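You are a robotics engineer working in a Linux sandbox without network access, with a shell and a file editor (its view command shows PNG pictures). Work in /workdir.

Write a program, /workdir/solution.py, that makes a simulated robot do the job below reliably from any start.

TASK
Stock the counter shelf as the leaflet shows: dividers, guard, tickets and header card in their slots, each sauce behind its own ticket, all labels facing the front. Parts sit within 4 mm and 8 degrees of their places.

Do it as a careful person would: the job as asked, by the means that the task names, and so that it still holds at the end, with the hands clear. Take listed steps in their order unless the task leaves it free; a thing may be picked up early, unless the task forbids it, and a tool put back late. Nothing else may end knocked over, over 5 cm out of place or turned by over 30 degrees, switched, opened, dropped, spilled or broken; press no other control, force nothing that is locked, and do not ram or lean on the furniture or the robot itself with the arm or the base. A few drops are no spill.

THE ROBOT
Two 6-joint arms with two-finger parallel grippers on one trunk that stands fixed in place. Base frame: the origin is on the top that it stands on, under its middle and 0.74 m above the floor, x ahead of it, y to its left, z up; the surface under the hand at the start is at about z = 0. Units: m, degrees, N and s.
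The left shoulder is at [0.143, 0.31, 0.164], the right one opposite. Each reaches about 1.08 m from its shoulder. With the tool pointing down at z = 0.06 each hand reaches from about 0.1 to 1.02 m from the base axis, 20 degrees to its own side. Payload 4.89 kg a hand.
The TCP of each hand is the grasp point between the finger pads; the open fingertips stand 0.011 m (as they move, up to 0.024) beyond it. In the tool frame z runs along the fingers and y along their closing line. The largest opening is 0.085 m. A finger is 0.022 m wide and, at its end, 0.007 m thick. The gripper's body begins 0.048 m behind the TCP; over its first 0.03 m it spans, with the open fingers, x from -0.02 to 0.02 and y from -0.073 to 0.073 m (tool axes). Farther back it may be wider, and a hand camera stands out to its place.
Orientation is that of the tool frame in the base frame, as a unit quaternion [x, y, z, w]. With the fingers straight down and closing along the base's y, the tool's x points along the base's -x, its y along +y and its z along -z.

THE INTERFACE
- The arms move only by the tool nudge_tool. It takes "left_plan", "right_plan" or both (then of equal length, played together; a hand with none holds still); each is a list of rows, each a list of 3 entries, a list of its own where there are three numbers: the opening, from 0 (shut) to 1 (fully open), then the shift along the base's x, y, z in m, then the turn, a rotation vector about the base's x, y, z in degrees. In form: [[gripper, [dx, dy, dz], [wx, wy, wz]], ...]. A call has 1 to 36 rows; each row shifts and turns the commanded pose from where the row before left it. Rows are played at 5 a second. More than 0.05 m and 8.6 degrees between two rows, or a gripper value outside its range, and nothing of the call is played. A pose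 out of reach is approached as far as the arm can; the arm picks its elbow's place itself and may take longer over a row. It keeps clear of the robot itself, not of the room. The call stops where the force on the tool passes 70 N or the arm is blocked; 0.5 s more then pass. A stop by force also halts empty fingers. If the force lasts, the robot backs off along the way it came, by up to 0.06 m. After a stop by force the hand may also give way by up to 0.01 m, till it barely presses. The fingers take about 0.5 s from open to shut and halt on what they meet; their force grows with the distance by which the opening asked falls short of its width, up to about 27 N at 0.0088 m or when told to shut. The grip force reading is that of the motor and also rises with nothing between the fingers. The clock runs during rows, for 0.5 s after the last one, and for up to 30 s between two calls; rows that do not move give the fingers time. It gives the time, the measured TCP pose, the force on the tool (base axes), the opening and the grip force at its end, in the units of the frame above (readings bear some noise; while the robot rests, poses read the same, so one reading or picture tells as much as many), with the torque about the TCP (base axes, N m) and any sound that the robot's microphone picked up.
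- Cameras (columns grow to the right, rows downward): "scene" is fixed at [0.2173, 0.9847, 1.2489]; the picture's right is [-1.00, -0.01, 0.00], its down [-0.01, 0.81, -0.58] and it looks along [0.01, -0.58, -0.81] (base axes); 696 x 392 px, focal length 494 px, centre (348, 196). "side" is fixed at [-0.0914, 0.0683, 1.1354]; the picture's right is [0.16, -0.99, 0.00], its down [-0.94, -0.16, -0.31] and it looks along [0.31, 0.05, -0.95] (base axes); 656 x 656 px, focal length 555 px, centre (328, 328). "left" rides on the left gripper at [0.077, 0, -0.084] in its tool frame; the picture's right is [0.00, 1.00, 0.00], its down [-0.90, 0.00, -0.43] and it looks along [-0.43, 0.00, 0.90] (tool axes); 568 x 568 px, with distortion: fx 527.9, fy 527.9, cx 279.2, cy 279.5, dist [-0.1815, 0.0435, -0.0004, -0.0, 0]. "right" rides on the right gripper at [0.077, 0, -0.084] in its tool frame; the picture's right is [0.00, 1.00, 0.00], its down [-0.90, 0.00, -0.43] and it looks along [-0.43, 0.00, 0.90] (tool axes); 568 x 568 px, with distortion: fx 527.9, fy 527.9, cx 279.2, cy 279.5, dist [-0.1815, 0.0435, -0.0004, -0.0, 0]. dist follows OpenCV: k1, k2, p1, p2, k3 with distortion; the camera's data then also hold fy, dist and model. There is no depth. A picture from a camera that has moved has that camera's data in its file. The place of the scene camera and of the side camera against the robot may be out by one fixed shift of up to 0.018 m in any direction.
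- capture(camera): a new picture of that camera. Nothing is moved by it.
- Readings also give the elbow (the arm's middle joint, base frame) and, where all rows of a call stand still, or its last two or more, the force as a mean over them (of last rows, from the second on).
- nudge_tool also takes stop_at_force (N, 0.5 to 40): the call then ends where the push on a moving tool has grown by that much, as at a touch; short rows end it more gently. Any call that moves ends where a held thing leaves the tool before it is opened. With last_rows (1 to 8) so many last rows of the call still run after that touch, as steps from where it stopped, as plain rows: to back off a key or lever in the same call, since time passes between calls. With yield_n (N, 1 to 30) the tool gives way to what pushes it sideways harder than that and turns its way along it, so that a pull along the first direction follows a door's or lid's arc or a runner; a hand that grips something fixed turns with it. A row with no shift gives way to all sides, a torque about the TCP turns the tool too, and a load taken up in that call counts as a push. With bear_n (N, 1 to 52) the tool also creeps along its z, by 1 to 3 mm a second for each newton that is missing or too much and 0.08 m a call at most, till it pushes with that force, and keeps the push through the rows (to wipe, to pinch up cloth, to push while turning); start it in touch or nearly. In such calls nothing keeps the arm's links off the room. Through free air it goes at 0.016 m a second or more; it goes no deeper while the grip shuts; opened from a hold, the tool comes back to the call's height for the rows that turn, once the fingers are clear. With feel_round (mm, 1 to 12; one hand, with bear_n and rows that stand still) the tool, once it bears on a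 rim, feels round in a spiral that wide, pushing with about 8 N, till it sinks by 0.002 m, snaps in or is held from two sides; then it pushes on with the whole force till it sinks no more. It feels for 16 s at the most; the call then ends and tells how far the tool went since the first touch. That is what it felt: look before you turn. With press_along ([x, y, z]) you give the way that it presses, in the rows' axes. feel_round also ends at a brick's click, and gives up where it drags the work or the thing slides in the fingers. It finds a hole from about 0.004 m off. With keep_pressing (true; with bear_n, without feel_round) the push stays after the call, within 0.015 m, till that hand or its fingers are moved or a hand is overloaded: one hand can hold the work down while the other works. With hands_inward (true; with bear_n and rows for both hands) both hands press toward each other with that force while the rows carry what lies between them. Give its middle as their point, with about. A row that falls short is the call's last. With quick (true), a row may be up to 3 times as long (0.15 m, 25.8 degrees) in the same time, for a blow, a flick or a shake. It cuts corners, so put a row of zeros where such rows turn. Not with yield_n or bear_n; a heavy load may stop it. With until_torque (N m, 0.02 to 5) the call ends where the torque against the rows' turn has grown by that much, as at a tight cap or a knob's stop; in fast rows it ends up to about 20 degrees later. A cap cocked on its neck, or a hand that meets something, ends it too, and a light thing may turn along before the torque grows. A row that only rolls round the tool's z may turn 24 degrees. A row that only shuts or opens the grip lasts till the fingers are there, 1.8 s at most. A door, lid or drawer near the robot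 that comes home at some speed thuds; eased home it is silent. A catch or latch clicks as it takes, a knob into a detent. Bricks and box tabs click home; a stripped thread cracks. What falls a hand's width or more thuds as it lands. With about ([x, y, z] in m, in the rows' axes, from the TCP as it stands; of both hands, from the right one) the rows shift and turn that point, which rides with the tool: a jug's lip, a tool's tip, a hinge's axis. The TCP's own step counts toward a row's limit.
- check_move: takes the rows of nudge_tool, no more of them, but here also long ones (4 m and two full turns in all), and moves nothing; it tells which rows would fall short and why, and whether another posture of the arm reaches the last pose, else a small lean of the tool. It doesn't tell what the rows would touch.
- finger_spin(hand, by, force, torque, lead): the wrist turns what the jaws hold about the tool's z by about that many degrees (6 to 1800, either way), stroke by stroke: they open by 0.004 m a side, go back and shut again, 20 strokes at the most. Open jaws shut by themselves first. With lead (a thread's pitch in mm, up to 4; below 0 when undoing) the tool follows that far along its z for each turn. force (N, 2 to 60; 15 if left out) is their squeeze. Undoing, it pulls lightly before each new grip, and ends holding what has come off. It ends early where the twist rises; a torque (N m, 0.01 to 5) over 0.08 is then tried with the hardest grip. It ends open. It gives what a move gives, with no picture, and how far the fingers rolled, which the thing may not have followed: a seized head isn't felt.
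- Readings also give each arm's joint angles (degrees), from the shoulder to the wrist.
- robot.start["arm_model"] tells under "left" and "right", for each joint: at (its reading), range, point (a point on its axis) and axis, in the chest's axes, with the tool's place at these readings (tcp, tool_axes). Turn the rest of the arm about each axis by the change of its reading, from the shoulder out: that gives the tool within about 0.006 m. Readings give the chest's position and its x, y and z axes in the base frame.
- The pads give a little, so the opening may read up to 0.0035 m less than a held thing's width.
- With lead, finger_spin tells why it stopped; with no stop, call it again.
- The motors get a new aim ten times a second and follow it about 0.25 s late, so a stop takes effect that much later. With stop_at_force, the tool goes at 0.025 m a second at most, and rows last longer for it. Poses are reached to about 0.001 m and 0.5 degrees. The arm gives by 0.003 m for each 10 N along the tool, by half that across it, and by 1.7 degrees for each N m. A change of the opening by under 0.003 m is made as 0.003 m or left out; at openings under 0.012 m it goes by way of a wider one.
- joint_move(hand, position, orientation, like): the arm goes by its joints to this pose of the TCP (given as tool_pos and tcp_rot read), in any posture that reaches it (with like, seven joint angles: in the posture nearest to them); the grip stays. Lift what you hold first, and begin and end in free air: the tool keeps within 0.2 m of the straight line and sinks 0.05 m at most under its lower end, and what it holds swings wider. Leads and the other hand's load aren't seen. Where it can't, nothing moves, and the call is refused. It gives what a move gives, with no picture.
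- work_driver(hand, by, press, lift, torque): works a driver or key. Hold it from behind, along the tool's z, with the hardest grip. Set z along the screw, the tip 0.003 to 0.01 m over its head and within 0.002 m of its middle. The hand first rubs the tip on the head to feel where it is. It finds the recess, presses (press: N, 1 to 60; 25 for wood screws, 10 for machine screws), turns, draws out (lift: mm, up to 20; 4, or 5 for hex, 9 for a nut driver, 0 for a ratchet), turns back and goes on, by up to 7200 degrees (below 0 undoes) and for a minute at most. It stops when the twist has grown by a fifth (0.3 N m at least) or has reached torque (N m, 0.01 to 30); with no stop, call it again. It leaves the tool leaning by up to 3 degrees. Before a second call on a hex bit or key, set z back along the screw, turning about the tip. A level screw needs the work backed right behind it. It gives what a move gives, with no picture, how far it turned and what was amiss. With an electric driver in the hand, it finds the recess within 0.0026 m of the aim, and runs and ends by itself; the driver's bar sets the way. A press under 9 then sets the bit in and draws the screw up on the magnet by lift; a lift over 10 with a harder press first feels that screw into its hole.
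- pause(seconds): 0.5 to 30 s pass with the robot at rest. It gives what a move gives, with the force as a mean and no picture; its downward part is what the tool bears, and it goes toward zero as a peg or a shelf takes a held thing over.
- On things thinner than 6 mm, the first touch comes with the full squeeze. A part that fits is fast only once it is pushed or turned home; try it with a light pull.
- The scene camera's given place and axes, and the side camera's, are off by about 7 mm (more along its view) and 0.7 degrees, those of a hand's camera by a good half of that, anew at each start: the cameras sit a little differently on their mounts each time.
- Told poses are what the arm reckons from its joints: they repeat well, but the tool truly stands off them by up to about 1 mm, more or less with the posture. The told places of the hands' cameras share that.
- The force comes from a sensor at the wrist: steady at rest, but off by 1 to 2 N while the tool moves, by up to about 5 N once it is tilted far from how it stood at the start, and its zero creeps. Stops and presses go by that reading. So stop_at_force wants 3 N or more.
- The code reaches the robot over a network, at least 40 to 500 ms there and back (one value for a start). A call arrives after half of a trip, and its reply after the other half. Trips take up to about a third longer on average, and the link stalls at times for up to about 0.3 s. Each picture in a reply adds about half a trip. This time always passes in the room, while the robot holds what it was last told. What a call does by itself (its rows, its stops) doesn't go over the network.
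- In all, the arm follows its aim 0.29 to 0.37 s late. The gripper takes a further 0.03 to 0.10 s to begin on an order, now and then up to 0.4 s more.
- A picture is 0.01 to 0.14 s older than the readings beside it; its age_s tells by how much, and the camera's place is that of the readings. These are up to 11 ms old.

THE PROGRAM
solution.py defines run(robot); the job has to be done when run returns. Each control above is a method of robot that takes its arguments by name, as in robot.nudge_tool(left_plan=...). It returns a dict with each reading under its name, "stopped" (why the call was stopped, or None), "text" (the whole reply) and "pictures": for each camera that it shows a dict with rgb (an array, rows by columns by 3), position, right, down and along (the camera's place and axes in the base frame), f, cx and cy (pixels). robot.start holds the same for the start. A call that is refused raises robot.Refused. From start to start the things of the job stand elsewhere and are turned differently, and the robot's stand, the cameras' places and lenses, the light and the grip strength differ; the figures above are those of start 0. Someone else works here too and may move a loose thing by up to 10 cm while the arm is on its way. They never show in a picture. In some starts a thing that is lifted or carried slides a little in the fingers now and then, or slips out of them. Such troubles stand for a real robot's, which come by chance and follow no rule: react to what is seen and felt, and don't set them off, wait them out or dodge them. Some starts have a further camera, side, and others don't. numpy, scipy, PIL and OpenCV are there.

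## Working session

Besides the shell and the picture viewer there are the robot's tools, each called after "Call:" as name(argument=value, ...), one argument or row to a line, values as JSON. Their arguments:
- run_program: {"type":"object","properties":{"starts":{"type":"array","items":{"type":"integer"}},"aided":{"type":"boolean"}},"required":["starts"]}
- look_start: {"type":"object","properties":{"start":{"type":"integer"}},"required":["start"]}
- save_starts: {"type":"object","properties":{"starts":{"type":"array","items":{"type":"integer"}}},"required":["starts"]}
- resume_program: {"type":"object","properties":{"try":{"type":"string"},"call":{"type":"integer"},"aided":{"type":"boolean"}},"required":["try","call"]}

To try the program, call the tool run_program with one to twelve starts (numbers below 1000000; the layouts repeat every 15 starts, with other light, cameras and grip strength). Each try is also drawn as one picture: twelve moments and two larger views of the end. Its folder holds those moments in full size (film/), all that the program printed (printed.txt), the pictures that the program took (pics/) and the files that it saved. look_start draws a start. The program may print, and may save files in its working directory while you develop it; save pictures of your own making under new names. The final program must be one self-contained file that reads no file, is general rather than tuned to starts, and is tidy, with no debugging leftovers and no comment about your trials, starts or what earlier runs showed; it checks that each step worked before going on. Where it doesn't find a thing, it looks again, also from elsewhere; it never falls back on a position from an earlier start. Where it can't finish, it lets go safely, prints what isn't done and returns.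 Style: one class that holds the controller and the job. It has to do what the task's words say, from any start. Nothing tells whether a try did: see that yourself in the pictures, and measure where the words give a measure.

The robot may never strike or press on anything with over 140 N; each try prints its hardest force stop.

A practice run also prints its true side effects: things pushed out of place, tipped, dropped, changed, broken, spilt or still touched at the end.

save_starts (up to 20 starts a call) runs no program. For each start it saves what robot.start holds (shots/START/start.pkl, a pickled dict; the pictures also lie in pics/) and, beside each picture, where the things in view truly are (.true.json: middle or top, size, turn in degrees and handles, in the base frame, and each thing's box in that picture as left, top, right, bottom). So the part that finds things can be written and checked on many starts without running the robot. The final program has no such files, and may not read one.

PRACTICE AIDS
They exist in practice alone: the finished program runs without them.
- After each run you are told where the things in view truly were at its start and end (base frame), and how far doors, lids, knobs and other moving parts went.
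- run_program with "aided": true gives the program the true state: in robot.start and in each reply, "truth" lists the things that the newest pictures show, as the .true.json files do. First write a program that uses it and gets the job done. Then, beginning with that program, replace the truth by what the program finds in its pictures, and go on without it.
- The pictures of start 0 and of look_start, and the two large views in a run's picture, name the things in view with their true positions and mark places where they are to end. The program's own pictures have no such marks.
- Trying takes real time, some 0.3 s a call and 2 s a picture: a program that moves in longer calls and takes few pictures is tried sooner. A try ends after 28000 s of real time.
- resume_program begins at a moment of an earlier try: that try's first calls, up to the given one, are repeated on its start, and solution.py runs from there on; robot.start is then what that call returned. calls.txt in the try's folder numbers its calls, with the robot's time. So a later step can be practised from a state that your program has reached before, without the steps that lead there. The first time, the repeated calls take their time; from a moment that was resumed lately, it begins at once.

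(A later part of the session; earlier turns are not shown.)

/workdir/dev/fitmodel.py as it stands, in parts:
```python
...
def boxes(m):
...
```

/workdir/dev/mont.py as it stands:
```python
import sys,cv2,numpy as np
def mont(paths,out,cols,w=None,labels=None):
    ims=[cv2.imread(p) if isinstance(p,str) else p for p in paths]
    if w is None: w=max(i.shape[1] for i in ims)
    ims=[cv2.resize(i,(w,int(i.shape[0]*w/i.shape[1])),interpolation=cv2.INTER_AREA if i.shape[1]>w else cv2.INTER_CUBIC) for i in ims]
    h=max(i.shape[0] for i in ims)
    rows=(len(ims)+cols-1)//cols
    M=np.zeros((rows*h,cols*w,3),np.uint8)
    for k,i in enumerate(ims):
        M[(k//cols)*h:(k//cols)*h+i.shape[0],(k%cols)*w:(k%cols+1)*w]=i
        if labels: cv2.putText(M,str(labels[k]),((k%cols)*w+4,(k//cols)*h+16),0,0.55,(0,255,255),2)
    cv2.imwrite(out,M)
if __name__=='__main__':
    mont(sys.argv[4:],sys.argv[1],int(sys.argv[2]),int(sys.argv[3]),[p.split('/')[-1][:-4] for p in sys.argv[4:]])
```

Call:
run_program(
  starts=[0,1,2,3,5,6,7,8,9,11,12,13],
  aided=true,
)

```text
start 0: the program ran to its end; ended at 55 s after 22 calls; force stops 0; side effects: none; picture: runs/010_start0/film.png
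truly, at the start (base frame, m): shelf divider middle [0.254, -0.102, 0.032], turned 8.0 degrees; shelf divider middle [0.261, -0.15, 0.032], turned 8.0 degrees; shelf divider middle [0.267, -0.198, 0.032], turned 8.0 degrees; front guard middle [0.236, -0.302, 0.022], turned 8.0 degrees; header card middle [0.23, -0.257, 0.046], turned 8.0 degrees; peanut butter price ticket middle [0.088, -0.216, 0.028], turned -82.0 degrees; sesame paste price ticket middle [0.149, -0.208, 0.028], turned -82.0 degrees; hot pot dip price ticket middle [0.077, -0.139, 0.028], turned -82.0 degrees; oyster sauce price ticket middle [0.139, -0.13, 0.028], turned -82.0 degrees; small sesame paste jar middle [0.28, 0.579, 0.044], turned -68.0 degrees; small peanut butter jar middle [0.243, 0.51, 0.044], turned -153.0 degrees; small hot pot dip jar middle [0.207, 0.441, 0.052], turned -43.0 degrees; small peanut butter jar middle [0.349, 0.543, 0.044], turned 162.0 degrees; small sesame paste jar middle [0.312, 0.474, 0.044], turned -138.0 degrees; small hot pot dip jar middle [0.276, 0.405, 0.052], turned -103.0 degrees; small oyster sauce bottle middle [0.382, 0.437, 0.063], turned -173.0 degrees
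truly, at the end (base frame, m): shelf divider middle [0.254, -0.102, 0.032], turned 8.0 degrees; shelf divider middle [0.261, -0.15, 0.032], turned 8.0 degrees; shelf divider middle [0.267, -0.198, 0.032], turned 8.0 degrees; front guard middle [0.236, -0.302, 0.022], turned 8.0 degrees; header card middle [0.23, -0.257, 0.046], turned 8.0 degrees; peanut butter price ticket middle [0.088, -0.216, 0.028], turned -82.0 degrees; sesame paste price ticket middle [0.149, -0.208, 0.028], turned -82.0 degrees; hot pot dip price ticket middle [0.077, -0.139, 0.028], turned -82.0 degrees; oyster sauce price ticket middle [0.139, -0.13, 0.028], turned -82.0 degrees; small sesame paste jar middle [0.28, 0.579, 0.044], turned -68.0 degrees; small peanut butter jar middle [0.243, 0.51, 0.044], turned -153.0 degrees; small hot pot dip jar middle [0.207, 0.441, 0.052], turned -43.0 degrees; small peanut butter jar middle [0.349, 0.543, 0.044], turned 162.0 degrees; small sesame paste jar middle [0.312, 0.474, 0.044], turned -138.0 degrees; small hot pot dip jar middle [0.276, 0.405, 0.052], turned -103.0 degrees; small oyster sauce bottle middle [0.382, 0.437, 0.063], turned -173.0 degrees

start 1: the program ran to its end; ended at 63 s after 21 calls; force stops 0; side effects: none; picture: runs/010_start1/film.png
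truly, at the start (base frame, m): shelf divider middle [0.343, -0.236, 0.032], turned 17.0 degrees; shelf divider middle [0.357, -0.282, 0.032], turned 17.0 degrees; shelf divider middle [0.372, -0.328, 0.032], turned 17.0 degrees; front guard middle [0.359, -0.436, 0.022], turned 17.0 degrees; header card middle [0.345, -0.393, 0.046], turned 17.0 degrees; peanut butter price ticket middle [0.198, -0.376, 0.028], turned -73.0 degrees; sesame paste price ticket middle [0.257, -0.358, 0.028], turned -73.0 degrees; hot pot dip price ticket middle [0.175, -0.302, 0.028], turned -73.0 degrees; oyster sauce price ticket middle [0.234, -0.283, 0.028], turned -73.0 degrees; small sesame paste jar middle [0.304, 0.421, 0.044], turned -20.0 degrees; small peanut butter jar middle [0.331, 0.348, 0.044], turned -105.0 degrees; small hot pot dip jar middle [0.358, 0.274, 0.052], turned 5.0 degrees; small peanut butter jar middle [0.378, 0.448, 0.044], turned -150.0 degrees; small sesame paste jar middle [0.404, 0.374, 0.044], turned -90.0 degrees; small hot pot dip jar middle [0.431, 0.301, 0.052], turned -55.0 degrees; small oyster sauce bottle middle [0.478, 0.401, 0.063], turned -125.0 degrees
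truly, at the end (base frame, m): shelf divider middle [0.343, -0.236, 0.032], turned 17.0 degrees; shelf divider middle [0.357, -0.282, 0.032], turned 17.0 degrees; shelf divider middle [0.372, -0.328, 0.032], turned 17.0 degrees; front guard middle [0.359, -0.436, 0.022], turned 17.0 degrees; header card middle [0.345, -0.393, 0.046], turned 17.0 degrees; peanut butter price ticket middle [0.198, -0.376, 0.028], turned -73.0 degrees; sesame paste price ticket middle [0.257, -0.358, 0.028], turned -73.0 degrees; hot pot dip price ticket middle [0.175, -0.302, 0.028], turned -73.0 degrees; oyster sauce price ticket middle [0.234, -0.283, 0.028], turned -73.0 degrees; small sesame paste jar middle [0.304, 0.421, 0.044], turned -20.0 degrees; small peanut butter jar middle [0.331, 0.348, 0.044], turned -105.0 degrees; small hot pot dip jar middle [0.358, 0.274, 0.052], turned 5.0 degrees; small peanut butter jar middle [0.378, 0.448, 0.044], turned -150.0 degrees; small sesame paste jar middle [0.404, 0.374, 0.044], turned -90.0 degrees; small hot pot dip jar middle [0.431, 0.301, 0.052], turned -55.0 degrees; small oyster sauce bottle middle [0.478, 0.401, 0.063], turned -125.0 degrees

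start 2: the program ran to its end; ended at 57 s after 20 calls; force stops 0; side effects: none; picture: runs/010_start2/film.png
truly, at the start (base frame, m): shelf divider middle [0.252, -0.125, 0.032], turned -1.0 degrees; shelf divider middle [0.251, -0.173, 0.032], turned -1.0 degrees; shelf divider middle [0.25, -0.221, 0.032], turned -1.0 degrees; front guard middle [0.204, -0.319, 0.022], turned -1.0 degrees; header card middle [0.204, -0.274, 0.046], turned -1.0 degrees; peanut butter price ticket middle [0.07, -0.212, 0.028], turned -91.0 degrees; sesame paste price ticket middle [0.132, -0.213, 0.028], turned -91.0 degrees; hot pot dip price ticket middle [0.072, -0.134, 0.028], turned -91.0 degrees; oyster sauce price ticket middle [0.134, -0.135, 0.028], turned -91.0 degrees; small sesame paste jar middle [0.312, 0.565, 0.044], turned -66.0 degrees; small peanut butter jar middle [0.278, 0.495, 0.044], turned -151.0 degrees; small hot pot dip jar middle [0.244, 0.425, 0.052], turned -41.0 degrees; small peanut butter jar middle [0.382, 0.531, 0.044], turned 164.0 degrees; small sesame paste jar middle [0.348, 0.461, 0.044], turned -136.0 degrees; small hot pot dip jar middle [0.314, 0.391, 0.052], turned -101.0 degrees; small oyster sauce bottle middle [0.418, 0.427, 0.063], turned -171.0 degrees
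truly, at the end (base frame, m): shelf divider middle [0.252, -0.125, 0.032], turned -1.0 degrees; shelf divider middle [0.251, -0.173, 0.032], turned -1.0 degrees; shelf divider middle [0.25, -0.221, 0.032], turned -1.0 degrees; front guard middle [0.204, -0.319, 0.022], turned -1.0 degrees; header card middle [0.204, -0.274, 0.046], turned -1.0 degrees; peanut butter price ticket middle [0.07, -0.212, 0.028], turned -91.0 degrees; sesame paste price ticket middle [0.132, -0.213, 0.028], turned -91.0 degrees; hot pot dip price ticket middle [0.072, -0.134, 0.028], turned -91.0 degrees; oyster sauce price ticket middle [0.134, -0.135, 0.028], turned -91.0 degrees; small sesame paste jar middle [0.312, 0.565, 0.044], turned -66.0 degrees; small peanut butter jar middle [0.278, 0.495, 0.044], turned -151.0 degrees; small hot pot dip jar middle [0.244, 0.425, 0.052], turned -41.0 degrees; small peanut butter jar middle [0.382, 0.531, 0.044], turned 164.0 degrees; small sesame paste jar middle [0.348, 0.461, 0.044], turned -136.0 degrees; small hot pot dip jar middle [0.314, 0.391, 0.052], turned -101.0 degrees; small oyster sauce bottle middle [0.418, 0.427, 0.063], turned -171.0 degrees

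start 3: the program ran to its end; ended at 59 s after 21 calls; force stops 0; side effects: none; picture: runs/010_start3/film.png
truly, at the start (base frame, m): shelf divider middle [0.418, -0.19, 0.032], turned -16.0 degrees; shelf divider middle [0.405, -0.236, 0.032], turned -16.0 degrees; shelf divider middle [0.391, -0.282, 0.032], turned -16.0 degrees; front guard middle [0.32, -0.364, 0.022], turned -16.0 degrees; header card middle [0.333, -0.321, 0.046], turned -16.0 degrees; peanut butter price ticket middle [0.22, -0.226, 0.028], turned -106.0 degrees; sesame paste price ticket middle [0.28, -0.243, 0.028], turned -106.0 degrees; hot pot dip price ticket middle [0.242, -0.151, 0.028], turned -106.0 degrees; oyster sauce price ticket middle [0.302, -0.168, 0.028], turned -106.0 degrees; small sesame paste jar middle [0.325, 0.477, 0.044], turned -29.0 degrees; small peanut butter jar middle [0.34, 0.401, 0.044], turned -114.0 degrees; small hot pot dip jar middle [0.356, 0.324, 0.052], turned -4.0 degrees; small peanut butter jar middle [0.402, 0.493, 0.044], turned -159.0 degrees; small sesame paste jar middle [0.417, 0.416, 0.044], turned -99.0 degrees; small hot pot dip jar middle [0.432, 0.339, 0.052], turned -64.0 degrees; small oyster sauce bottle middle [0.494, 0.431, 0.063], turned -134.0 degrees
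truly, at the end (base frame, m): shelf divider middle [0.418, -0.19, 0.032], turned -16.0 degrees; shelf divider middle [0.405, -0.236, 0.032], turned -16.0 degrees; shelf divider middle [0.391, -0.282, 0.032], turned -16.0 degrees; front guard middle [0.32, -0.364, 0.022], turned -16.0 degrees; header card middle [0.333, -0.321, 0.046], turned -16.0 degrees; peanut butter price ticket middle [0.22, -0.226, 0.028], turned -106.0 degrees; sesame paste price ticket middle [0.28, -0.243, 0.028], turned -106.0 degrees; hot pot dip price ticket middle [0.242, -0.151, 0.028], turned -106.0 degrees; oyster sauce price ticket middle [0.302, -0.168, 0.028], turned -106.0 degrees; small sesame paste jar middle [0.325, 0.477, 0.044], turned -29.0 degrees; small peanut butter jar middle [0.34, 0.401, 0.044], turned -114.0 degrees; small hot pot dip jar middle [0.356, 0.324, 0.052], turned -4.0 degrees; small peanut butter jar middle [0.402, 0.493, 0.044], turned -159.0 degrees; small sesame paste jar middle [0.417, 0.416, 0.044], turned -99.0 degrees; small hot pot dip jar middle [0.432, 0.339, 0.052], turned -64.0 degrees; small oyster sauce bottle middle [0.494, 0.431, 0.063], turned -134.0 degrees

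start 5: the program ran to its end; ended at 64 s after 22 calls; force stops 0; side effects: none; picture: runs/010_start5/film.png
truly, at the start (base frame, m): shelf divider middle [0.338, -0.291, 0.032], turned 20.0 degrees; shelf divider middle [0.355, -0.336, 0.032], turned 20.0 degrees; shelf divider middle [0.371, -0.381, 0.032], turned 20.0 degrees; front guard middle [0.363, -0.489, 0.022], turned 20.0 degrees; header card middle [0.348, -0.447, 0.046], turned 20.0 degrees; peanut butter price ticket middle [0.2, -0.438, 0.028], turned -70.0 degrees; sesame paste price ticket middle [0.258, -0.416, 0.028], turned -70.0 degrees; hot pot dip price ticket middle [0.173, -0.364, 0.028], turned -70.0 degrees; oyster sauce price ticket middle [0.231, -0.343, 0.028], turned -70.0 degrees; small sesame paste jar middle [0.246, 0.365, 0.044], turned -47.0 degrees; small peanut butter jar middle [0.237, 0.287, 0.044], turned -132.0 degrees; small hot pot dip jar middle [0.227, 0.21, 0.052], turned -22.0 degrees; small peanut butter jar middle [0.324, 0.355, 0.044], turned -177.0 degrees; small sesame paste jar middle [0.314, 0.278, 0.044], turned -117.0 degrees; small hot pot dip jar middle [0.305, 0.201, 0.052], turned -82.0 degrees; small oyster sauce bottle middle [0.392, 0.268, 0.063], turned -152.0 degrees
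truly, at the end (base frame, m): shelf divider middle [0.338, -0.291, 0.032], turned 20.0 degrees; shelf divider middle [0.355, -0.336, 0.032], turned 20.0 degrees; shelf divider middle [0.371, -0.381, 0.032], turned 20.0 degrees; front guard middle [0.363, -0.489, 0.022], turned 20.0 degrees; header card middle [0.348, -0.447, 0.046], turned 20.0 degrees; peanut butter price ticket middle [0.2, -0.438, 0.028], turned -70.0 degrees; sesame paste price ticket middle [0.258, -0.416, 0.028], turned -70.0 degrees; hot pot dip price ticket middle [0.173, -0.364, 0.028], turned -70.0 degrees; oyster sauce price ticket middle [0.231, -0.343, 0.028], turned -70.0 degrees; small sesame paste jar middle [0.246, 0.365, 0.044], turned -47.0 degrees; small peanut butter jar middle [0.237, 0.287, 0.044], turned -132.0 degrees; small hot pot dip jar middle [0.227, 0.21, 0.052], turned -22.0 degrees; small peanut butter jar middle [0.324, 0.355, 0.044], turned -177.0 degrees; small sesame paste jar middle [0.314, 0.278, 0.044], turned -117.0 degrees; small hot pot dip jar middle [0.305, 0.201, 0.052], turned -82.0 degrees; small oyster sauce bottle middle [0.392, 0.268, 0.063], turned -152.0 degrees

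start 6: the program ran to its end; ended at 69 s after 21 calls; force stops 0; side effects: none; picture: runs/010_start6/film.png
truly, at the start (base frame, m): shelf divider middle [0.328, -0.267, 0.032], turned 4.0 degrees; shelf divider middle [0.332, -0.315, 0.032], turned 4.0 degrees; shelf divider middle [0.336, -0.363, 0.032], turned 4.0 degrees; front guard middle [0.298, -0.465, 0.022], turned 4.0 degrees; header card middle [0.295, -0.42, 0.046], turned 4.0 degrees; peanut butter price ticket middle [0.156, -0.371, 0.028], turned -86.0 degrees; sesame paste price ticket middle [0.217, -0.366, 0.028], turned -86.0 degrees; hot pot dip price ticket middle [0.15, -0.293, 0.028], turned -86.0 degrees; oyster sauce price ticket middle [0.212, -0.288, 0.028], turned -86.0 degrees; small sesame paste jar middle [0.212, 0.39, 0.044], turned -25.0 degrees; small peanut butter jar middle [0.232, 0.315, 0.044], turned -110.0 degrees; small hot pot dip jar middle [0.252, 0.239, 0.052], turned 0.0 degrees; small peanut butter jar middle [0.288, 0.41, 0.044], turned -155.0 degrees; small sesame paste jar middle [0.307, 0.334, 0.044], turned -95.0 degrees; small hot pot dip jar middle [0.327, 0.259, 0.052], turned -60.0 degrees; small oyster sauce bottle middle [0.383, 0.354, 0.063], turned -130.0 degrees
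truly, at the end (base frame, m): shelf divider middle [0.328, -0.267, 0.032], turned 4.0 degrees; shelf divider middle [0.332, -0.315, 0.032], turned 4.0 degrees; shelf divider middle [0.336, -0.363, 0.032], turned 4.0 degrees; front guard middle [0.298, -0.465, 0.022], turned 4.0 degrees; header card middle [0.295, -0.42, 0.046], turned 4.0 degrees; peanut butter price ticket middle [0.156, -0.371, 0.028], turned -86.0 degrees; sesame paste price ticket middle [0.217, -0.366, 0.028], turned -86.0 degrees; hot pot dip price ticket middle [0.15, -0.293, 0.028], turned -86.0 degrees; oyster sauce price ticket middle [0.212, -0.288, 0.028], turned -86.0 degrees; small sesame paste jar middle [0.212, 0.39, 0.044], turned -25.0 degrees; small peanut butter jar middle [0.232, 0.315, 0.044], turned -110.0 degrees; small hot pot dip jar middle [0.252, 0.239, 0.052], turned 0.0 degrees; small peanut butter jar middle [0.288, 0.41, 0.044], turned -155.0 degrees; small sesame paste jar middle [0.307, 0.334, 0.044], turned -95.0 degrees; small hot pot dip jar middle [0.327, 0.259, 0.052], turned -60.0 degrees; small oyster sauce bottle middle [0.383, 0.354, 0.063], turned -130.0 degrees

start 7: the program ran to its end; ended at 62 s after 21 calls; force stops 0; side effects: none; picture: runs/010_start7/film.png
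truly, at the start (base frame, m): shelf divider middle [0.416, -0.378, 0.032], turned -14.0 degrees; shelf divider middle [0.404, -0.425, 0.032], turned -14.0 degrees; shelf divider middle [0.392, -0.471, 0.032], turned -14.0 degrees; front guard middle [0.324, -0.556, 0.022], turned -14.0 degrees; header card middle [0.335, -0.512, 0.046], turned -14.0 degrees; peanut butter price ticket middle [0.219, -0.421, 0.028], turned -104.0 degrees; sesame paste price ticket middle [0.279, -0.436, 0.028], turned -104.0 degrees; hot pot dip price ticket middle [0.239, -0.345, 0.028], turned -104.0 degrees; oyster sauce price ticket middle [0.299, -0.36, 0.028], turned -104.0 degrees; small sesame paste jar middle [0.169, 0.293, 0.044], turned -36.0 degrees; small peanut butter jar middle [0.175, 0.215, 0.044], turned -121.0 degrees; small hot pot dip jar middle [0.181, 0.137, 0.052], turned -11.0 degrees; small peanut butter jar middle [0.247, 0.299, 0.044], turned -166.0 degrees; small sesame paste jar middle [0.253, 0.221, 0.044], turned -106.0 degrees; small hot pot dip jar middle [0.259, 0.143, 0.052], turned -71.0 degrees; small oyster sauce bottle middle [0.331, 0.227, 0.063], turned -141.0 degrees
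truly, at the end (base frame, m): shelf divider middle [0.416, -0.378, 0.032], turned -14.0 degrees; shelf divider middle [0.404, -0.425, 0.032], turned -14.0 degrees; shelf divider middle [0.392, -0.471, 0.032], turned -14.0 degrees; front guard middle [0.324, -0.556, 0.022], turned -14.0 degrees; header card middle [0.335, -0.512, 0.046], turned -14.0 degrees; peanut butter price ticket middle [0.219, -0.421, 0.028], turned -104.0 degrees; sesame paste price ticket middle [0.279, -0.436, 0.028], turned -104.0 degrees; hot pot dip price ticket middle [0.239, -0.345, 0.028], turned -104.0 degrees; oyster sauce price ticket middle [0.299, -0.36, 0.028], turned -104.0 degrees; small sesame paste jar middle [0.169, 0.293, 0.044], turned -36.0 degrees; small peanut butter jar middle [0.175, 0.215, 0.044], turned -121.0 degrees; small hot pot dip jar middle [0.181, 0.137, 0.052], turned -11.0 degrees; small peanut butter jar middle [0.247, 0.299, 0.044], turned -166.0 degrees; small sesame paste jar middle [0.253, 0.221, 0.044], turned -106.0 degrees; small hot pot dip jar middle [0.259, 0.143, 0.052], turned -71.0 degrees; small oyster sauce bottle middle [0.331, 0.227, 0.063], turned -141.0 degrees

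start 8: the program ran to its end; ended at 64 s after 20 calls; force stops 0; side effects: none; picture: runs/010_start8/film.png
truly, at the start (base frame, m): shelf divider middle [0.378, -0.294, 0.032], turned -4.0 degrees; shelf divider middle [0.375, -0.342, 0.032], turned -4.0 degrees; shelf divider middle [0.372, -0.39, 0.032], turned -4.0 degrees; front guard middle [0.321, -0.486, 0.022], turned -4.0 degrees; header card middle [0.323, -0.441, 0.046], turned -4.0 degrees; peanut butter price ticket middle [0.192, -0.373, 0.028], turned -94.0 degrees; sesame paste price ticket middle [0.254, -0.376, 0.028], turned -94.0 degrees; hot pot dip price ticket middle [0.197, -0.295, 0.028], turned -94.0 degrees; oyster sauce price ticket middle [0.259, -0.299, 0.028], turned -94.0 degrees; small sesame paste jar middle [0.218, 0.408, 0.044], turned -37.0 degrees; small peanut butter jar middle [0.222, 0.33, 0.044], turned -122.0 degrees; small hot pot dip jar middle [0.226, 0.253, 0.052], turned -12.0 degrees; small peanut butter jar middle [0.296, 0.412, 0.044], turned -167.0 degrees; small sesame paste jar middle [0.3, 0.334, 0.044], turned -107.0 degrees; small hot pot dip jar middle [0.304, 0.256, 0.052], turned -72.0 degrees; small oyster sauce bottle middle [0.378, 0.338, 0.063], turned -142.0 degrees
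truly, at the end (base frame, m): shelf divider middle [0.378, -0.294, 0.032], turned -4.0 degrees; shelf divider middle [0.375, -0.342, 0.032], turned -4.0 degrees; shelf divider middle [0.372, -0.39, 0.032], turned -4.0 degrees; front guard middle [0.321, -0.486, 0.022], turned -4.0 degrees; header card middle [0.323, -0.441, 0.046], turned -4.0 degrees; peanut butter price ticket middle [0.192, -0.373, 0.028], turned -94.0 degrees; sesame paste price ticket middle [0.254, -0.376, 0.028], turned -94.0 degrees; hot pot dip price ticket middle [0.197, -0.295, 0.028], turned -94.0 degrees; oyster sauce price ticket middle [0.259, -0.299, 0.028], turned -94.0 degrees; small sesame paste jar middle [0.218, 0.408, 0.044], turned -37.0 degrees; small peanut butter jar middle [0.222, 0.33, 0.044], turned -122.0 degrees; small hot pot dip jar middle [0.226, 0.253, 0.052], turned -12.0 degrees; small peanut butter jar middle [0.296, 0.412, 0.044], turned -167.0 degrees; small sesame paste jar middle [0.3, 0.334, 0.044], turned -107.0 degrees; small hot pot dip jar middle [0.304, 0.256, 0.052], turned -72.0 degrees; small oyster sauce bottle middle [0.378, 0.338, 0.063], turned -142.0 degrees

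start 9: the program ran to its end; ended at 66 s after 21 calls; force stops 0; side effects: none; picture: runs/010_start9/film.png
truly, at the start (base frame, m): shelf divider middle [0.362, -0.294, 0.032], turned -3.0 degrees; shelf divider middle [0.36, -0.342, 0.032], turned -3.0 degrees; shelf divider middle [0.357, -0.39, 0.032], turned -3.0 degrees; front guard middle [0.306, -0.486, 0.022], turned -3.0 degrees; header card middle [0.309, -0.442, 0.046], turned -3.0 degrees; peanut butter price ticket middle [0.177, -0.374, 0.028], turned -93.0 degrees; sesame paste price ticket middle [0.239, -0.377, 0.028], turned -93.0 degrees; hot pot dip price ticket middle [0.182, -0.296, 0.028], turned -93.0 degrees; oyster sauce price ticket middle [0.244, -0.3, 0.028], turned -93.0 degrees; small sesame paste jar middle [0.223, 0.37, 0.044], turned -33.0 degrees; small peanut butter jar middle [0.233, 0.292, 0.044], turned -118.0 degrees; small hot pot dip jar middle [0.243, 0.215, 0.052], turned -8.0 degrees; small peanut butter jar middle [0.301, 0.379, 0.044], turned -163.0 degrees; small sesame paste jar middle [0.311, 0.302, 0.044], turned -103.0 degrees; small hot pot dip jar middle [0.32, 0.225, 0.052], turned -68.0 degrees; small oyster sauce bottle middle [0.388, 0.312, 0.063], turned -138.0 degrees
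truly, at the end (base frame, m): shelf divider middle [0.362, -0.294, 0.032], turned -3.0 degrees; shelf divider middle [0.36, -0.342, 0.032], turned -3.0 degrees; shelf divider middle [0.357, -0.39, 0.032], turned -3.0 degrees; front guard middle [0.306, -0.486, 0.022], turned -3.0 degrees; header card middle [0.309, -0.442, 0.046], turned -3.0 degrees; peanut butter price ticket middle [0.177, -0.374, 0.028], turned -93.0 degrees; sesame paste price ticket middle [0.239, -0.377, 0.028], turned -93.0 degrees; hot pot dip price ticket middle [0.182, -0.296, 0.028], turned -93.0 degrees; oyster sauce price ticket middle [0.244, -0.3, 0.028], turned -93.0 degrees; small sesame paste jar middle [0.223, 0.37, 0.044], turned -33.0 degrees; small peanut butter jar middle [0.233, 0.292, 0.044], turned -118.0 degrees; small hot pot dip jar middle [0.243, 0.215, 0.052], turned -8.0 degrees; small peanut butter jar middle [0.301, 0.379, 0.044], turned -163.0 degrees; small sesame paste jar middle [0.311, 0.302, 0.044], turned -103.0 degrees; small hot pot dip jar middle [0.32, 0.225, 0.052], turned -68.0 degrees; small oyster sauce bottle middle [0.388, 0.312, 0.063], turned -138.0 degrees

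start 11: the program ran to its end; ended at 64 s after 21 calls; force stops 0; side effects: none; picture: runs/010_start11/film.png
truly, at the start (base frame, m): shelf divider middle [0.396, -0.216, 0.032], turned 0.0 degrees; shelf divider middle [0.395, -0.264, 0.032], turned 0.0 degrees; shelf divider middle [0.395, -0.312, 0.032], turned 0.0 degrees; front guard middle [0.349, -0.411, 0.022], turned 0.0 degrees; header card middle [0.349, -0.366, 0.046], turned 0.0 degrees; peanut butter price ticket middle [0.215, -0.305, 0.028], turned -90.0 degrees; sesame paste price ticket middle [0.277, -0.306, 0.028], turned -90.0 degrees; hot pot dip price ticket middle [0.215, -0.227, 0.028], turned -90.0 degrees; oyster sauce price ticket middle [0.277, -0.228, 0.028], turned -90.0 degrees; small sesame paste jar middle [0.244, 0.413, 0.044], turned -35.0 degrees; small peanut butter jar middle [0.251, 0.335, 0.044], turned -120.0 degrees; small hot pot dip jar middle [0.258, 0.257, 0.052], turned -10.0 degrees; small peanut butter jar middle [0.322, 0.42, 0.044], turned -165.0 degrees; small sesame paste jar middle [0.329, 0.342, 0.044], turned -105.0 degrees; small hot pot dip jar middle [0.336, 0.264, 0.052], turned -70.0 degrees; small oyster sauce bottle middle [0.407, 0.349, 0.063], turned -140.0 degrees
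truly, at the end (base frame, m): shelf divider middle [0.396, -0.216, 0.032], turned 0.0 degrees; shelf divider middle [0.395, -0.264, 0.032], turned 0.0 degrees; shelf divider middle [0.395, -0.312, 0.032], turned 0.0 degrees; front guard middle [0.349, -0.411, 0.022], turned 0.0 degrees; header card middle [0.349, -0.366, 0.046], turned 0.0 degrees; peanut butter price ticket middle [0.215, -0.305, 0.028], turned -90.0 degrees; sesame paste price ticket middle [0.277, -0.306, 0.028], turned -90.0 degrees; hot pot dip price ticket middle [0.215, -0.227, 0.028], turned -90.0 degrees; oyster sauce price ticket middle [0.277, -0.228, 0.028], turned -90.0 degrees; small sesame paste jar middle [0.244, 0.413, 0.044], turned -35.0 degrees; small peanut butter jar middle [0.251, 0.335, 0.044], turned -120.0 degrees; small hot pot dip jar middle [0.258, 0.257, 0.052], turned -10.0 degrees; small peanut butter jar middle [0.322, 0.42, 0.044], turned -165.0 degrees; small sesame paste jar middle [0.329, 0.342, 0.044], turned -105.0 degrees; small hot pot dip jar middle [0.336, 0.264, 0.052], turned -70.0 degrees; small oyster sauce bottle middle [0.407, 0.349, 0.063], turned -140.0 degrees

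start 12: the program ran to its end; ended at 66 s after 21 calls; force stops 0; side effects: none; picture: runs/010_start12/film.png
truly, at the start (base frame, m): shelf divider middle [0.416, -0.318, 0.032], turned -15.0 degrees; shelf divider middle [0.404, -0.365, 0.032], turned -15.0 degrees; shelf divider middle [0.392, -0.411, 0.032], turned -15.0 degrees; front guard middle [0.323, -0.495, 0.022], turned -15.0 degrees; header card middle [0.335, -0.452, 0.046], turned -15.0 degrees; peanut butter price ticket middle [0.219, -0.36, 0.028], turned -105.0 degrees; sesame paste price ticket middle [0.279, -0.375, 0.028], turned -105.0 degrees; hot pot dip price ticket middle [0.239, -0.284, 0.028], turned -105.0 degrees; oyster sauce price ticket middle [0.299, -0.3, 0.028], turned -105.0 degrees; small sesame paste jar middle [0.278, 0.428, 0.044], turned -61.0 degrees; small peanut butter jar middle [0.25, 0.355, 0.044], turned -146.0 degrees; small hot pot dip jar middle [0.222, 0.282, 0.052], turned -36.0 degrees; small peanut butter jar middle [0.35, 0.4, 0.044], turned 169.0 degrees; small sesame paste jar middle [0.323, 0.327, 0.044], turned -131.0 degrees; small hot pot dip jar middle [0.295, 0.254, 0.052], turned -96.0 degrees; small oyster sauce bottle middle [0.396, 0.3, 0.063], turned -166.0 degrees
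truly, at the end (base frame, m): shelf divider middle [0.416, -0.318, 0.032], turned -15.0 degrees; shelf divider middle [0.404, -0.365, 0.032], turned -15.0 degrees; shelf divider middle [0.392, -0.411, 0.032], turned -15.0 degrees; front guard middle [0.323, -0.495, 0.022], turned -15.0 degrees; header card middle [0.335, -0.452, 0.046], turned -15.0 degrees; peanut butter price ticket middle [0.219, -0.36, 0.028], turned -105.0 degrees; sesame paste price ticket middle [0.279, -0.375, 0.028], turned -105.0 degrees; hot pot dip price ticket middle [0.239, -0.284, 0.028], turned -105.0 degrees; oyster sauce price ticket middle [0.299, -0.3, 0.028], turned -105.0 degrees; small sesame paste jar middle [0.278, 0.428, 0.044], turned -61.0 degrees; small peanut butter jar middle [0.25, 0.355, 0.044], turned -146.0 degrees; small hot pot dip jar middle [0.222, 0.282, 0.052], turned -36.0 degrees; small peanut butter jar middle [0.35, 0.4, 0.044], turned 169.0 degrees; small sesame paste jar middle [0.323, 0.327, 0.044], turned -131.0 degrees; small hot pot dip jar middle [0.295, 0.254, 0.052], turned -96.0 degrees; small oyster sauce bottle middle [0.396, 0.3, 0.063], turned -166.0 degrees

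start 13: the program ran to its end; ended at 54 s after 20 calls; force stops 0; side effects: none; picture: runs/010_start13/film.png
truly, at the start (base frame, m): shelf divider middle [0.353, -0.349, 0.032], turned 4.0 degrees; shelf divider middle [0.356, -0.397, 0.032], turned 4.0 degrees; shelf divider middle [0.359, -0.445, 0.032], turned 4.0 degrees; front guard middle [0.321, -0.547, 0.022], turned 4.0 degrees; header card middle [0.318, -0.502, 0.046], turned 4.0 degrees; peanut butter price ticket middle [0.179, -0.451, 0.028], turned -86.0 degrees; sesame paste price ticket middle [0.241, -0.447, 0.028], turned -86.0 degrees; hot pot dip price ticket middle [0.174, -0.373, 0.028], turned -86.0 degrees; oyster sauce price ticket middle [0.236, -0.369, 0.028], turned -86.0 degrees; small sesame paste jar middle [0.157, 0.237, 0.044], turned -27.0 degrees; small peanut butter jar middle [0.174, 0.161, 0.044], turned -112.0 degrees; small hot pot dip jar middle [0.192, 0.085, 0.052], turned -2.0 degrees; small peanut butter jar middle [0.233, 0.255, 0.044], turned -157.0 degrees; small sesame paste jar middle [0.25, 0.179, 0.044], turned -97.0 degrees; small hot pot dip jar middle [0.268, 0.103, 0.052], turned -62.0 degrees; small oyster sauce bottle middle [0.326, 0.197, 0.063], turned -132.0 degrees
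truly, at the end (base frame, m): shelf divider middle [0.353, -0.349, 0.032], turned 4.0 degrees; shelf divider middle [0.356, -0.397, 0.032], turned 4.0 degrees; shelf divider middle [0.359, -0.445, 0.032], turned 4.0 degrees; front guard middle [0.321, -0.547, 0.022], turned 4.0 degrees; header card middle [0.318, -0.502, 0.046], turned 4.0 degrees; peanut butter price ticket middle [0.179, -0.451, 0.028], turned -86.0 degrees; sesame paste price ticket middle [0.241, -0.447, 0.028], turned -86.0 degrees; hot pot dip price ticket middle [0.174, -0.373, 0.028], turned -86.0 degrees; oyster sauce price ticket middle [0.236, -0.369, 0.028], turned -86.0 degrees; small sesame paste jar middle [0.157, 0.237, 0.044], turned -27.0 degrees; small peanut butter jar middle [0.174, 0.161, 0.044], turned -112.0 degrees; small hot pot dip jar middle [0.192, 0.085, 0.052], turned -2.0 degrees; small peanut butter jar middle [0.233, 0.255, 0.044], turned -157.0 degrees; small sesame paste jar middle [0.25, 0.179, 0.044], turned -97.0 degrees; small hot pot dip jar middle [0.268, 0.103, 0.052], turned -62.0 degrees; small oyster sauce bottle middle [0.326, 0.197, 0.063], turned -132.0 degrees
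```

Call:
run_program(
  starts=[14],
  aided=true,
)

```text
start 14: the program ran to its end; ended at 60 s after 21 calls; force stops 0; side effects: none; picture: runs/011_start14/film.png
truly, at the start (base frame, m): shelf divider middle [0.341, -0.194, 0.032], turned 25.0 degrees; shelf divider middle [0.361, -0.237, 0.032], turned 25.0 degrees; shelf divider middle [0.382, -0.281, 0.032], turned 25.0 degrees; front guard middle [0.383, -0.389, 0.022], turned 25.0 degrees; header card middle [0.364, -0.349, 0.046], turned 25.0 degrees; peanut butter price ticket middle [0.216, -0.352, 0.028], turned -65.0 degrees; sesame paste price ticket middle [0.272, -0.325, 0.028], turned -65.0 degrees; hot pot dip price ticket middle [0.183, -0.281, 0.028], turned -65.0 degrees; oyster sauce price ticket middle [0.239, -0.255, 0.028], turned -65.0 degrees; small sesame paste jar middle [0.402, 0.477, 0.044], turned -65.0 degrees; small peanut butter jar middle [0.369, 0.406, 0.044], turned -150.0 degrees; small hot pot dip jar middle [0.336, 0.335, 0.052], turned -40.0 degrees; small peanut butter jar middle [0.473, 0.444, 0.044], turned 165.0 degrees; small sesame paste jar middle [0.44, 0.373, 0.044], turned -135.0 degrees; small hot pot dip jar middle [0.407, 0.302, 0.052], turned -100.0 degrees; small oyster sauce bottle middle [0.511, 0.341, 0.063], turned -170.0 degrees
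truly, at the end (base frame, m): shelf divider middle [0.341, -0.194, 0.032], turned 25.0 degrees; shelf divider middle [0.361, -0.237, 0.032], turned 25.0 degrees; shelf divider middle [0.382, -0.281, 0.032], turned 25.0 degrees; front guard middle [0.383, -0.389, 0.022], turned 25.0 degrees; header card middle [0.364, -0.349, 0.046], turned 25.0 degrees; peanut butter price ticket middle [0.216, -0.352, 0.028], turned -65.0 degrees; sesame paste price ticket middle [0.272, -0.325, 0.028], turned -65.0 degrees; hot pot dip price ticket middle [0.183, -0.281, 0.028], turned -65.0 degrees; oyster sauce price ticket middle [0.239, -0.255, 0.028], turned -65.0 degrees; small sesame paste jar middle [0.402, 0.477, 0.044], turned -65.0 degrees; small peanut butter jar middle [0.369, 0.406, 0.044], turned -150.0 degrees; small hot pot dip jar middle [0.336, 0.335, 0.052], turned -40.0 degrees; small peanut butter jar middle [0.473, 0.444, 0.044], turned 165.0 degrees; small sesame paste jar middle [0.44, 0.373, 0.044], turned -135.0 degrees; small hot pot dip jar middle [0.407, 0.302, 0.052], turned -100.0 degrees; small oyster sauce bottle middle [0.511, 0.341, 0.063], turned -170.0 degrees
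```

```bash
mkdir -p /workdir/src; cd /workdir/src; cat > 10_geometry.py <<'E'
# ---------------------------------------------------------------- geometry (mm, degrees)

UP = np.array([0.0, 0.0, 1.0])


def unit(v):
    return v / np.maximum(np.linalg.norm(v, axis=-1, keepdims=True), 1e-9)


def dot(a, b):
    return (a * b).sum(-1)


def wrap(angle):
    return (angle + 180.0) % 360.0 - 180.0


def shift(x=0.0, y=0.0, z=0.0):
    pose = np.eye(4)
    pose[:3, 3] = x, y, z
    return pose


def turn(x=0.0, y=0.0, z=0.0):
    pose = np.eye(4)
    pose[:3, :3] = Rotation.from_rotvec([x, y, z], degrees=True).as_matrix()
    return pose


def stand(x, y, yaw, z=0.0):
    return shift(x, y, z) @ turn(z=yaw)


def twist(v):
    return shift(*v[:3]) @ turn(*v[3:])


def untwist(pose):
    return np.r_[pose[:3, 3], Rotation.from_matrix(pose[:3, :3]).as_rotvec(degrees=True)]


def invert(pose):
    return np.linalg.inv(pose)


def apply(pose, points):
    return np.asarray(points, float) @ pose[:3, :3].T + pose[:3, 3]


def yaw_of(pose):
    return np.degrees(np.arctan2(pose[1, 0] - pose[0, 1], pose[0, 0] + pose[1, 1]))


def tilt_of(pose):
    return np.degrees(np.arccos(np.clip(pose[2, 2], -1, 1)))


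def step_between(a, b):
    """Shift and rotation vector, both in base axes, that lead from pose a to pose b."""
    return b[:3, 3] - a[:3, 3], Rotation.from_matrix(b[:3, :3] @ a[:3, :3].T).as_rotvec(degrees=True)


def line(a, b, step=5.0, angle=3.0):
    """Poses along the straight way from a (left out) to b."""
    move, spin = step_between(a, b)
    count = int(max(np.linalg.norm(move) / step, np.linalg.norm(spin) / angle)) + 1
    share = np.arange(1, count + 1)[:, None] / count
    poses = np.tile(np.eye(4), (count, 1, 1))
    poses[:, :3, :3] = Rotation.from_rotvec(share * spin, degrees=True).as_matrix() @ a[:3, :3]
    poses[:, :3, 3] = a[:3, 3] + share * move
    return poses


def box(x0, x1, y0, y1, z0, z1):
    return np.sort(np.array([[x0, y0, z0], [x1, y1, z1]], float), axis=0)


def box_distance(points, boxes):
    """Signed distance of points (..., 3) from the nearest of some boxes (n, 2, 3)."""
    over = np.abs(points[..., None, :] - boxes.mean(1)) - (boxes[:, 1] - boxes[:, 0]) / 2
    outside = np.maximum(over, 0)
    return (np.sqrt(dot(outside, outside)) + np.minimum(over.max(-1), 0)).min(-1)


def segment_distance(points, a, b):
    way = b - a
    off = points - a
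    off = off - np.clip(dot(off, way) / np.maximum(dot(way, way), 1e-9), 0, 1)[..., None] * way
    return np.sqrt(dot(off, off))


DOWN = turn(y=180)
E
cat > 20_robot.py <<'E'
# ---------------------------------------------------------------- the robot's build

HANDS = ('left', 'right')
OTHER = {'left': 'right', 'right': 'left'}
SIDE = {'left': -1.0, 'right': 1.0}
SHOULDER = {'left': np.array([60.0, 420.0, 164.0]), 'right': np.array([60.0, -420.0, 164.0])}
UPPER_ARM, FOREARM, OFFSET, WRIST, TOOL = 425.0, 392.0, 134.0, 100.0, 242.0
JOINT_LOW = np.array([-166.0, -90.0, 14.0, -55.0, 20.0, -171.0])
JOINT_HIGH = np.array([166.0, 105.0, 157.5, 250.0, 160.0, 171.0])
FULL_OPENING = 85.2
CAMERA_AT = np.array([77.0, 0.0, -84.0])
MAST = [((0, 0, 40), (0, 0, 41), 52), ((-13, 0, 102), (-250, 0, 1020), 29)]


def joints_for(hand, poses):
    """Joint angles (..., 6) for tool poses; not a number where the arm does not reach."""
    side, along = SIDE[hand], poses[..., :3, 2]
    wrist = poses[..., :3, 3] - TOOL * along - SHOULDER[hand]
    with np.errstate(invalid='ignore', divide='ignore'):
        skew = np.arcsin(OFFSET / np.hypot(wrist[..., 0], wrist[..., 1]))
        heading = np.arctan2(wrist[..., 1], wrist[..., 0]) - side * skew
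        out = np.stack([np.cos(heading), np.sin(heading), 0 * heading], -1)
        across = side * np.cross(UP, out)
        link = unit(side * np.cross(along, across))
        end = wrist - WRIST * link
        reach, rise = dot(end, out), end[..., 2]
        elbow = np.arccos((reach ** 2 + rise ** 2 - UPPER_ARM ** 2 - FOREARM ** 2) / (2 * UPPER_ARM * FOREARM))
        lean = np.arctan2(reach, rise) - np.arctan2(FOREARM * np.sin(elbow), UPPER_ARM + FOREARM * np.cos(elbow))
        pitch = lean + elbow + np.arctan2(link[..., 2], dot(link, out))
        sway = np.arccos(np.clip(dot(along, across), -1, 1))
        roll = side * np.arctan2(dot(poses[..., :3, 1], link), -dot(poses[..., :3, 0], link))
    angles = np.degrees(np.stack([side * heading, lean, elbow, pitch, sway, roll], -1))
    angles[..., 0] = wrap(angles[..., 0])
    return angles


def skeleton(hand, joints):
    """Elbow, wrist, the arm's sideways direction and the tool pose for joint angles (..., 6)."""
    side = SIDE[hand]
    heading, lean, elbow, pitch, sway, roll = np.moveaxis(np.radians(joints), -1, 0)[..., None]
    out = np.concatenate([np.cos(heading), side * np.sin(heading), 0 * heading], -1)
    across = side * np.cross(UP, out)
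    upper, fore, link = (np.sin(a) * out + np.cos(a) * UP
                         for a in (lean, lean + elbow, lean + elbow - pitch + np.pi / 2))
    along = np.cos(sway) * across + np.sin(sway) * side * np.cross(across, link)
    ahead = -np.cos(roll) * link - side * np.sin(roll) * np.cross(along, link)
    middle = SHOULDER[hand] + UPPER_ARM * upper
    wrist = middle + FOREARM * fore
    poses = np.zeros(out.shape[:-1] + (4, 4))
    poses[..., :3, :] = np.stack([ahead, np.cross(along, ahead), along,
                                  wrist + OFFSET * across + WRIST * link + TOOL * along], -1)
    poses[..., 3, 3] = 1
    return middle, wrist, across, poses


def arm_capsules(hand, joints):
    """Ends and radius of foot, shoulder, upper arm, forearm, wrist links and gripper body."""
    middle, wrist, across, poses = skeleton(hand, joints)
    shoulder = SHOULDER[hand] + 0 * middle
    tip, along = poses[..., :3, 3], poses[..., :3, 2]
    return [(shoulder - 130 * UP, shoulder - 129 * UP, 101),
            (shoulder, shoulder + 31 * across, 81),
            (shoulder + 136 * across, shoulder + 137 * across, 87),
            (shoulder + 138 * across, middle + 130 * across, 62),
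            (middle, wrist, 68),
            (wrist, wrist + OFFSET * across, 56),
            (wrist + OFFSET * across, tip - TOOL * along, 49),
            (tip - TOOL * along, tip - 136 * along, 39)]


def tip_depth(opening):
    """How far the fingertips stand beyond the tool's point."""
    return np.sqrt(57.5 ** 2 - (opening / 2 - 5.7) ** 2) - 33.0


@lru_cache(maxsize=None)
def hand_spheres(opening):
    """Spheres (x, y, z, radius) in the tool frame that stand for fingers, palm and camera."""
    half, tip, share = opening / 2, tip_depth(opening), opening / FULL_OPENING
    knuckle = np.array([half + 25, tip - 51])
    crank = np.array([57 + 5 * share, -65 - 23 * share])
    finger = [(half + 3.5, tip - 3.5, 3.5, 8)] + [(half + 6.5, tip - back, 6.5, 5.5) for back in (12, 22, 33)]
    finger += [(half + 8, tip - 45, 7, 12), (half + 17, tip - 47, 6, 7)]
    finger += [(*(knuckle + t * (crank - knuckle)), 6.5, 8) for t in (0, 0.33, 0.67, 1)]
    spheres = [(sx * x, sy * y, z, r) for y, z, r, x in finger for sx in (-1, 1) for sy in (-1, 1)]
    spheres += [(0, y, -72, 22) for y in (-12, 12)] + [(0, y, -88, 22) for y in (-24, 24)]
    spheres += [(x, y, -112, 14) for x, y in ((24, 0), (17, 19), (17, -19), (-17, 19), (-17, -19))]
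    spheres += [(-44, y, z, 13) for y in (-7, 7) for z in (-94, -113)]
    spheres += [(80, 0, -100, 19), (54, 0, -114, 9)]
    return np.array(spheres, float)
E
cat > 00_head.py <<'E'
"""Stock the counter shelf: dividers, guard, header card, price tickets and eight sauces."""
import base64
from functools import lru_cache
from itertools import product
from types import SimpleNamespace

import cv2
import numpy as np
from scipy.spatial.transform import Rotation
E
cd /workdir; cat > dev/common.py <<'E'
import sys,glob,pickle,time;sys.path.insert(0,'/workdir/dev')
from mont import mont
def src(*pats): return '\n\n'.join(open(f).read() for f in sorted(sum((glob.glob('/workdir/src/'+p) for p in pats),[])))
def load(p): return pickle.load(open(p,'rb'))
def survey_dir(s): return [d for r in('009','010','011') for d in glob.glob(f'/workdir/runs/{r}_start{s}')][0]
E
cat > /tmp/a.py <<'E'
import sys;sys.path.insert(0,'/workdir/dev')
from common import *
exec(src('[012]*.py'))
np.set_printoptions(precision=1,suppress=True,linewidth=160)
d=load(survey_dir(10)+'/sl0.pkl')['last']
for h in HANDS:
    q=np.delete(d[h+'_joint angles'],2);T=np.eye(4);T[:3,:3]=Rotation.from_quat(d[h+'_tcp_rot']).as_matrix();T[:3,3]=1000*np.array(d[h+'_tool_pos'])
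    print(q,joints_for(h,T),step_between(T,skeleton(h,joints_for(h,T))[3]))
def project(v,P):
    x=(P-v.c)@v.C;z=np.maximum(x[...,2:],1);u=x[...,:2]/z;r2=np.minimum(dot(u,u),1.2)[...,None]
    return u*(1+v.k[0]*r2+v.k[1]*r2**2)*v.f+v.o,z[...,0]
ims=[]
X,Y=np.meshgrid(np.arange(800,-100,-2.5),np.arange(850,-850,-2.5),indexing='ij')
for s in range(15):
    acc=np.zeros(X.shape+(3,),np.float32);best=np.zeros(X.shape)
    for f in sorted(glob.glob(survey_dir(s)+'/s??.pkl')):
        d=load(f);p=d['pic'];v=SimpleNamespace(c=1000*np.array(p['position']),C=np.c_[p['right'],p['down'],p['along']],k=p['dist'],f=p['f'],o=np.array([p['cx'],p['cy']]))
        m=np.ones((568,568),np.uint8);m[360:,:104]=0;m[360:,436:]=0
        for h in HANDS:
            for a,b,r in arm_capsules(h,np.delete(d['last'][h+'_joint angles'],2))[:(5 if h[0]==f[-6] else 8)]:
                uv,z=project(v,np.linspace(a,b,20))
                for q,zz in zip(uv,z):
                    if zz>r*1.2: cv2.circle(m,tuple(np.clip(q,-3000,3000).astype(int)),int(0.85*r*v.f/zz),0,-1)
        P=np.stack([X,Y,X*0+20],-1);uv,z=project(v,P);uv=uv.astype(np.float32)
        w=cv2.remap(m,uv[...,0],uv[...,1],0)*(v.c[2]/np.linalg.norm(P-v.c,axis=-1));im=cv2.remap(p['rgb'],uv[...,0],uv[...,1],1)
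        acc[w>best]=im[w>best];best=np.maximum(best,w)
    im=acc[...,::-1].astype(np.uint8).copy()
    for y in(420,-420): cv2.circle(im,(int((850-y)/2.5),int((800-60)/2.5)),int(195/2.5),(0,0,255),1)
    ims.append(im)
mont(ims,'dev/m0.png',3,680,list(range(15)))
E
python3 /tmp/a.py
```

```text
[ 28.8 -12.1  72.1  54.1 100.  108.4] [ 28.8 -12.1  72.1  54.  100.  108.5] (array([0., 0., 0.]), array([-0., -0.,  0.]))
[-91.1 -11.9  72.   60.   90.  -91.1] [-91.2 -12.   72.   60.   90.  -91.2] (array([0., 0., 0.]), array([-0., -0., -0.]))
```

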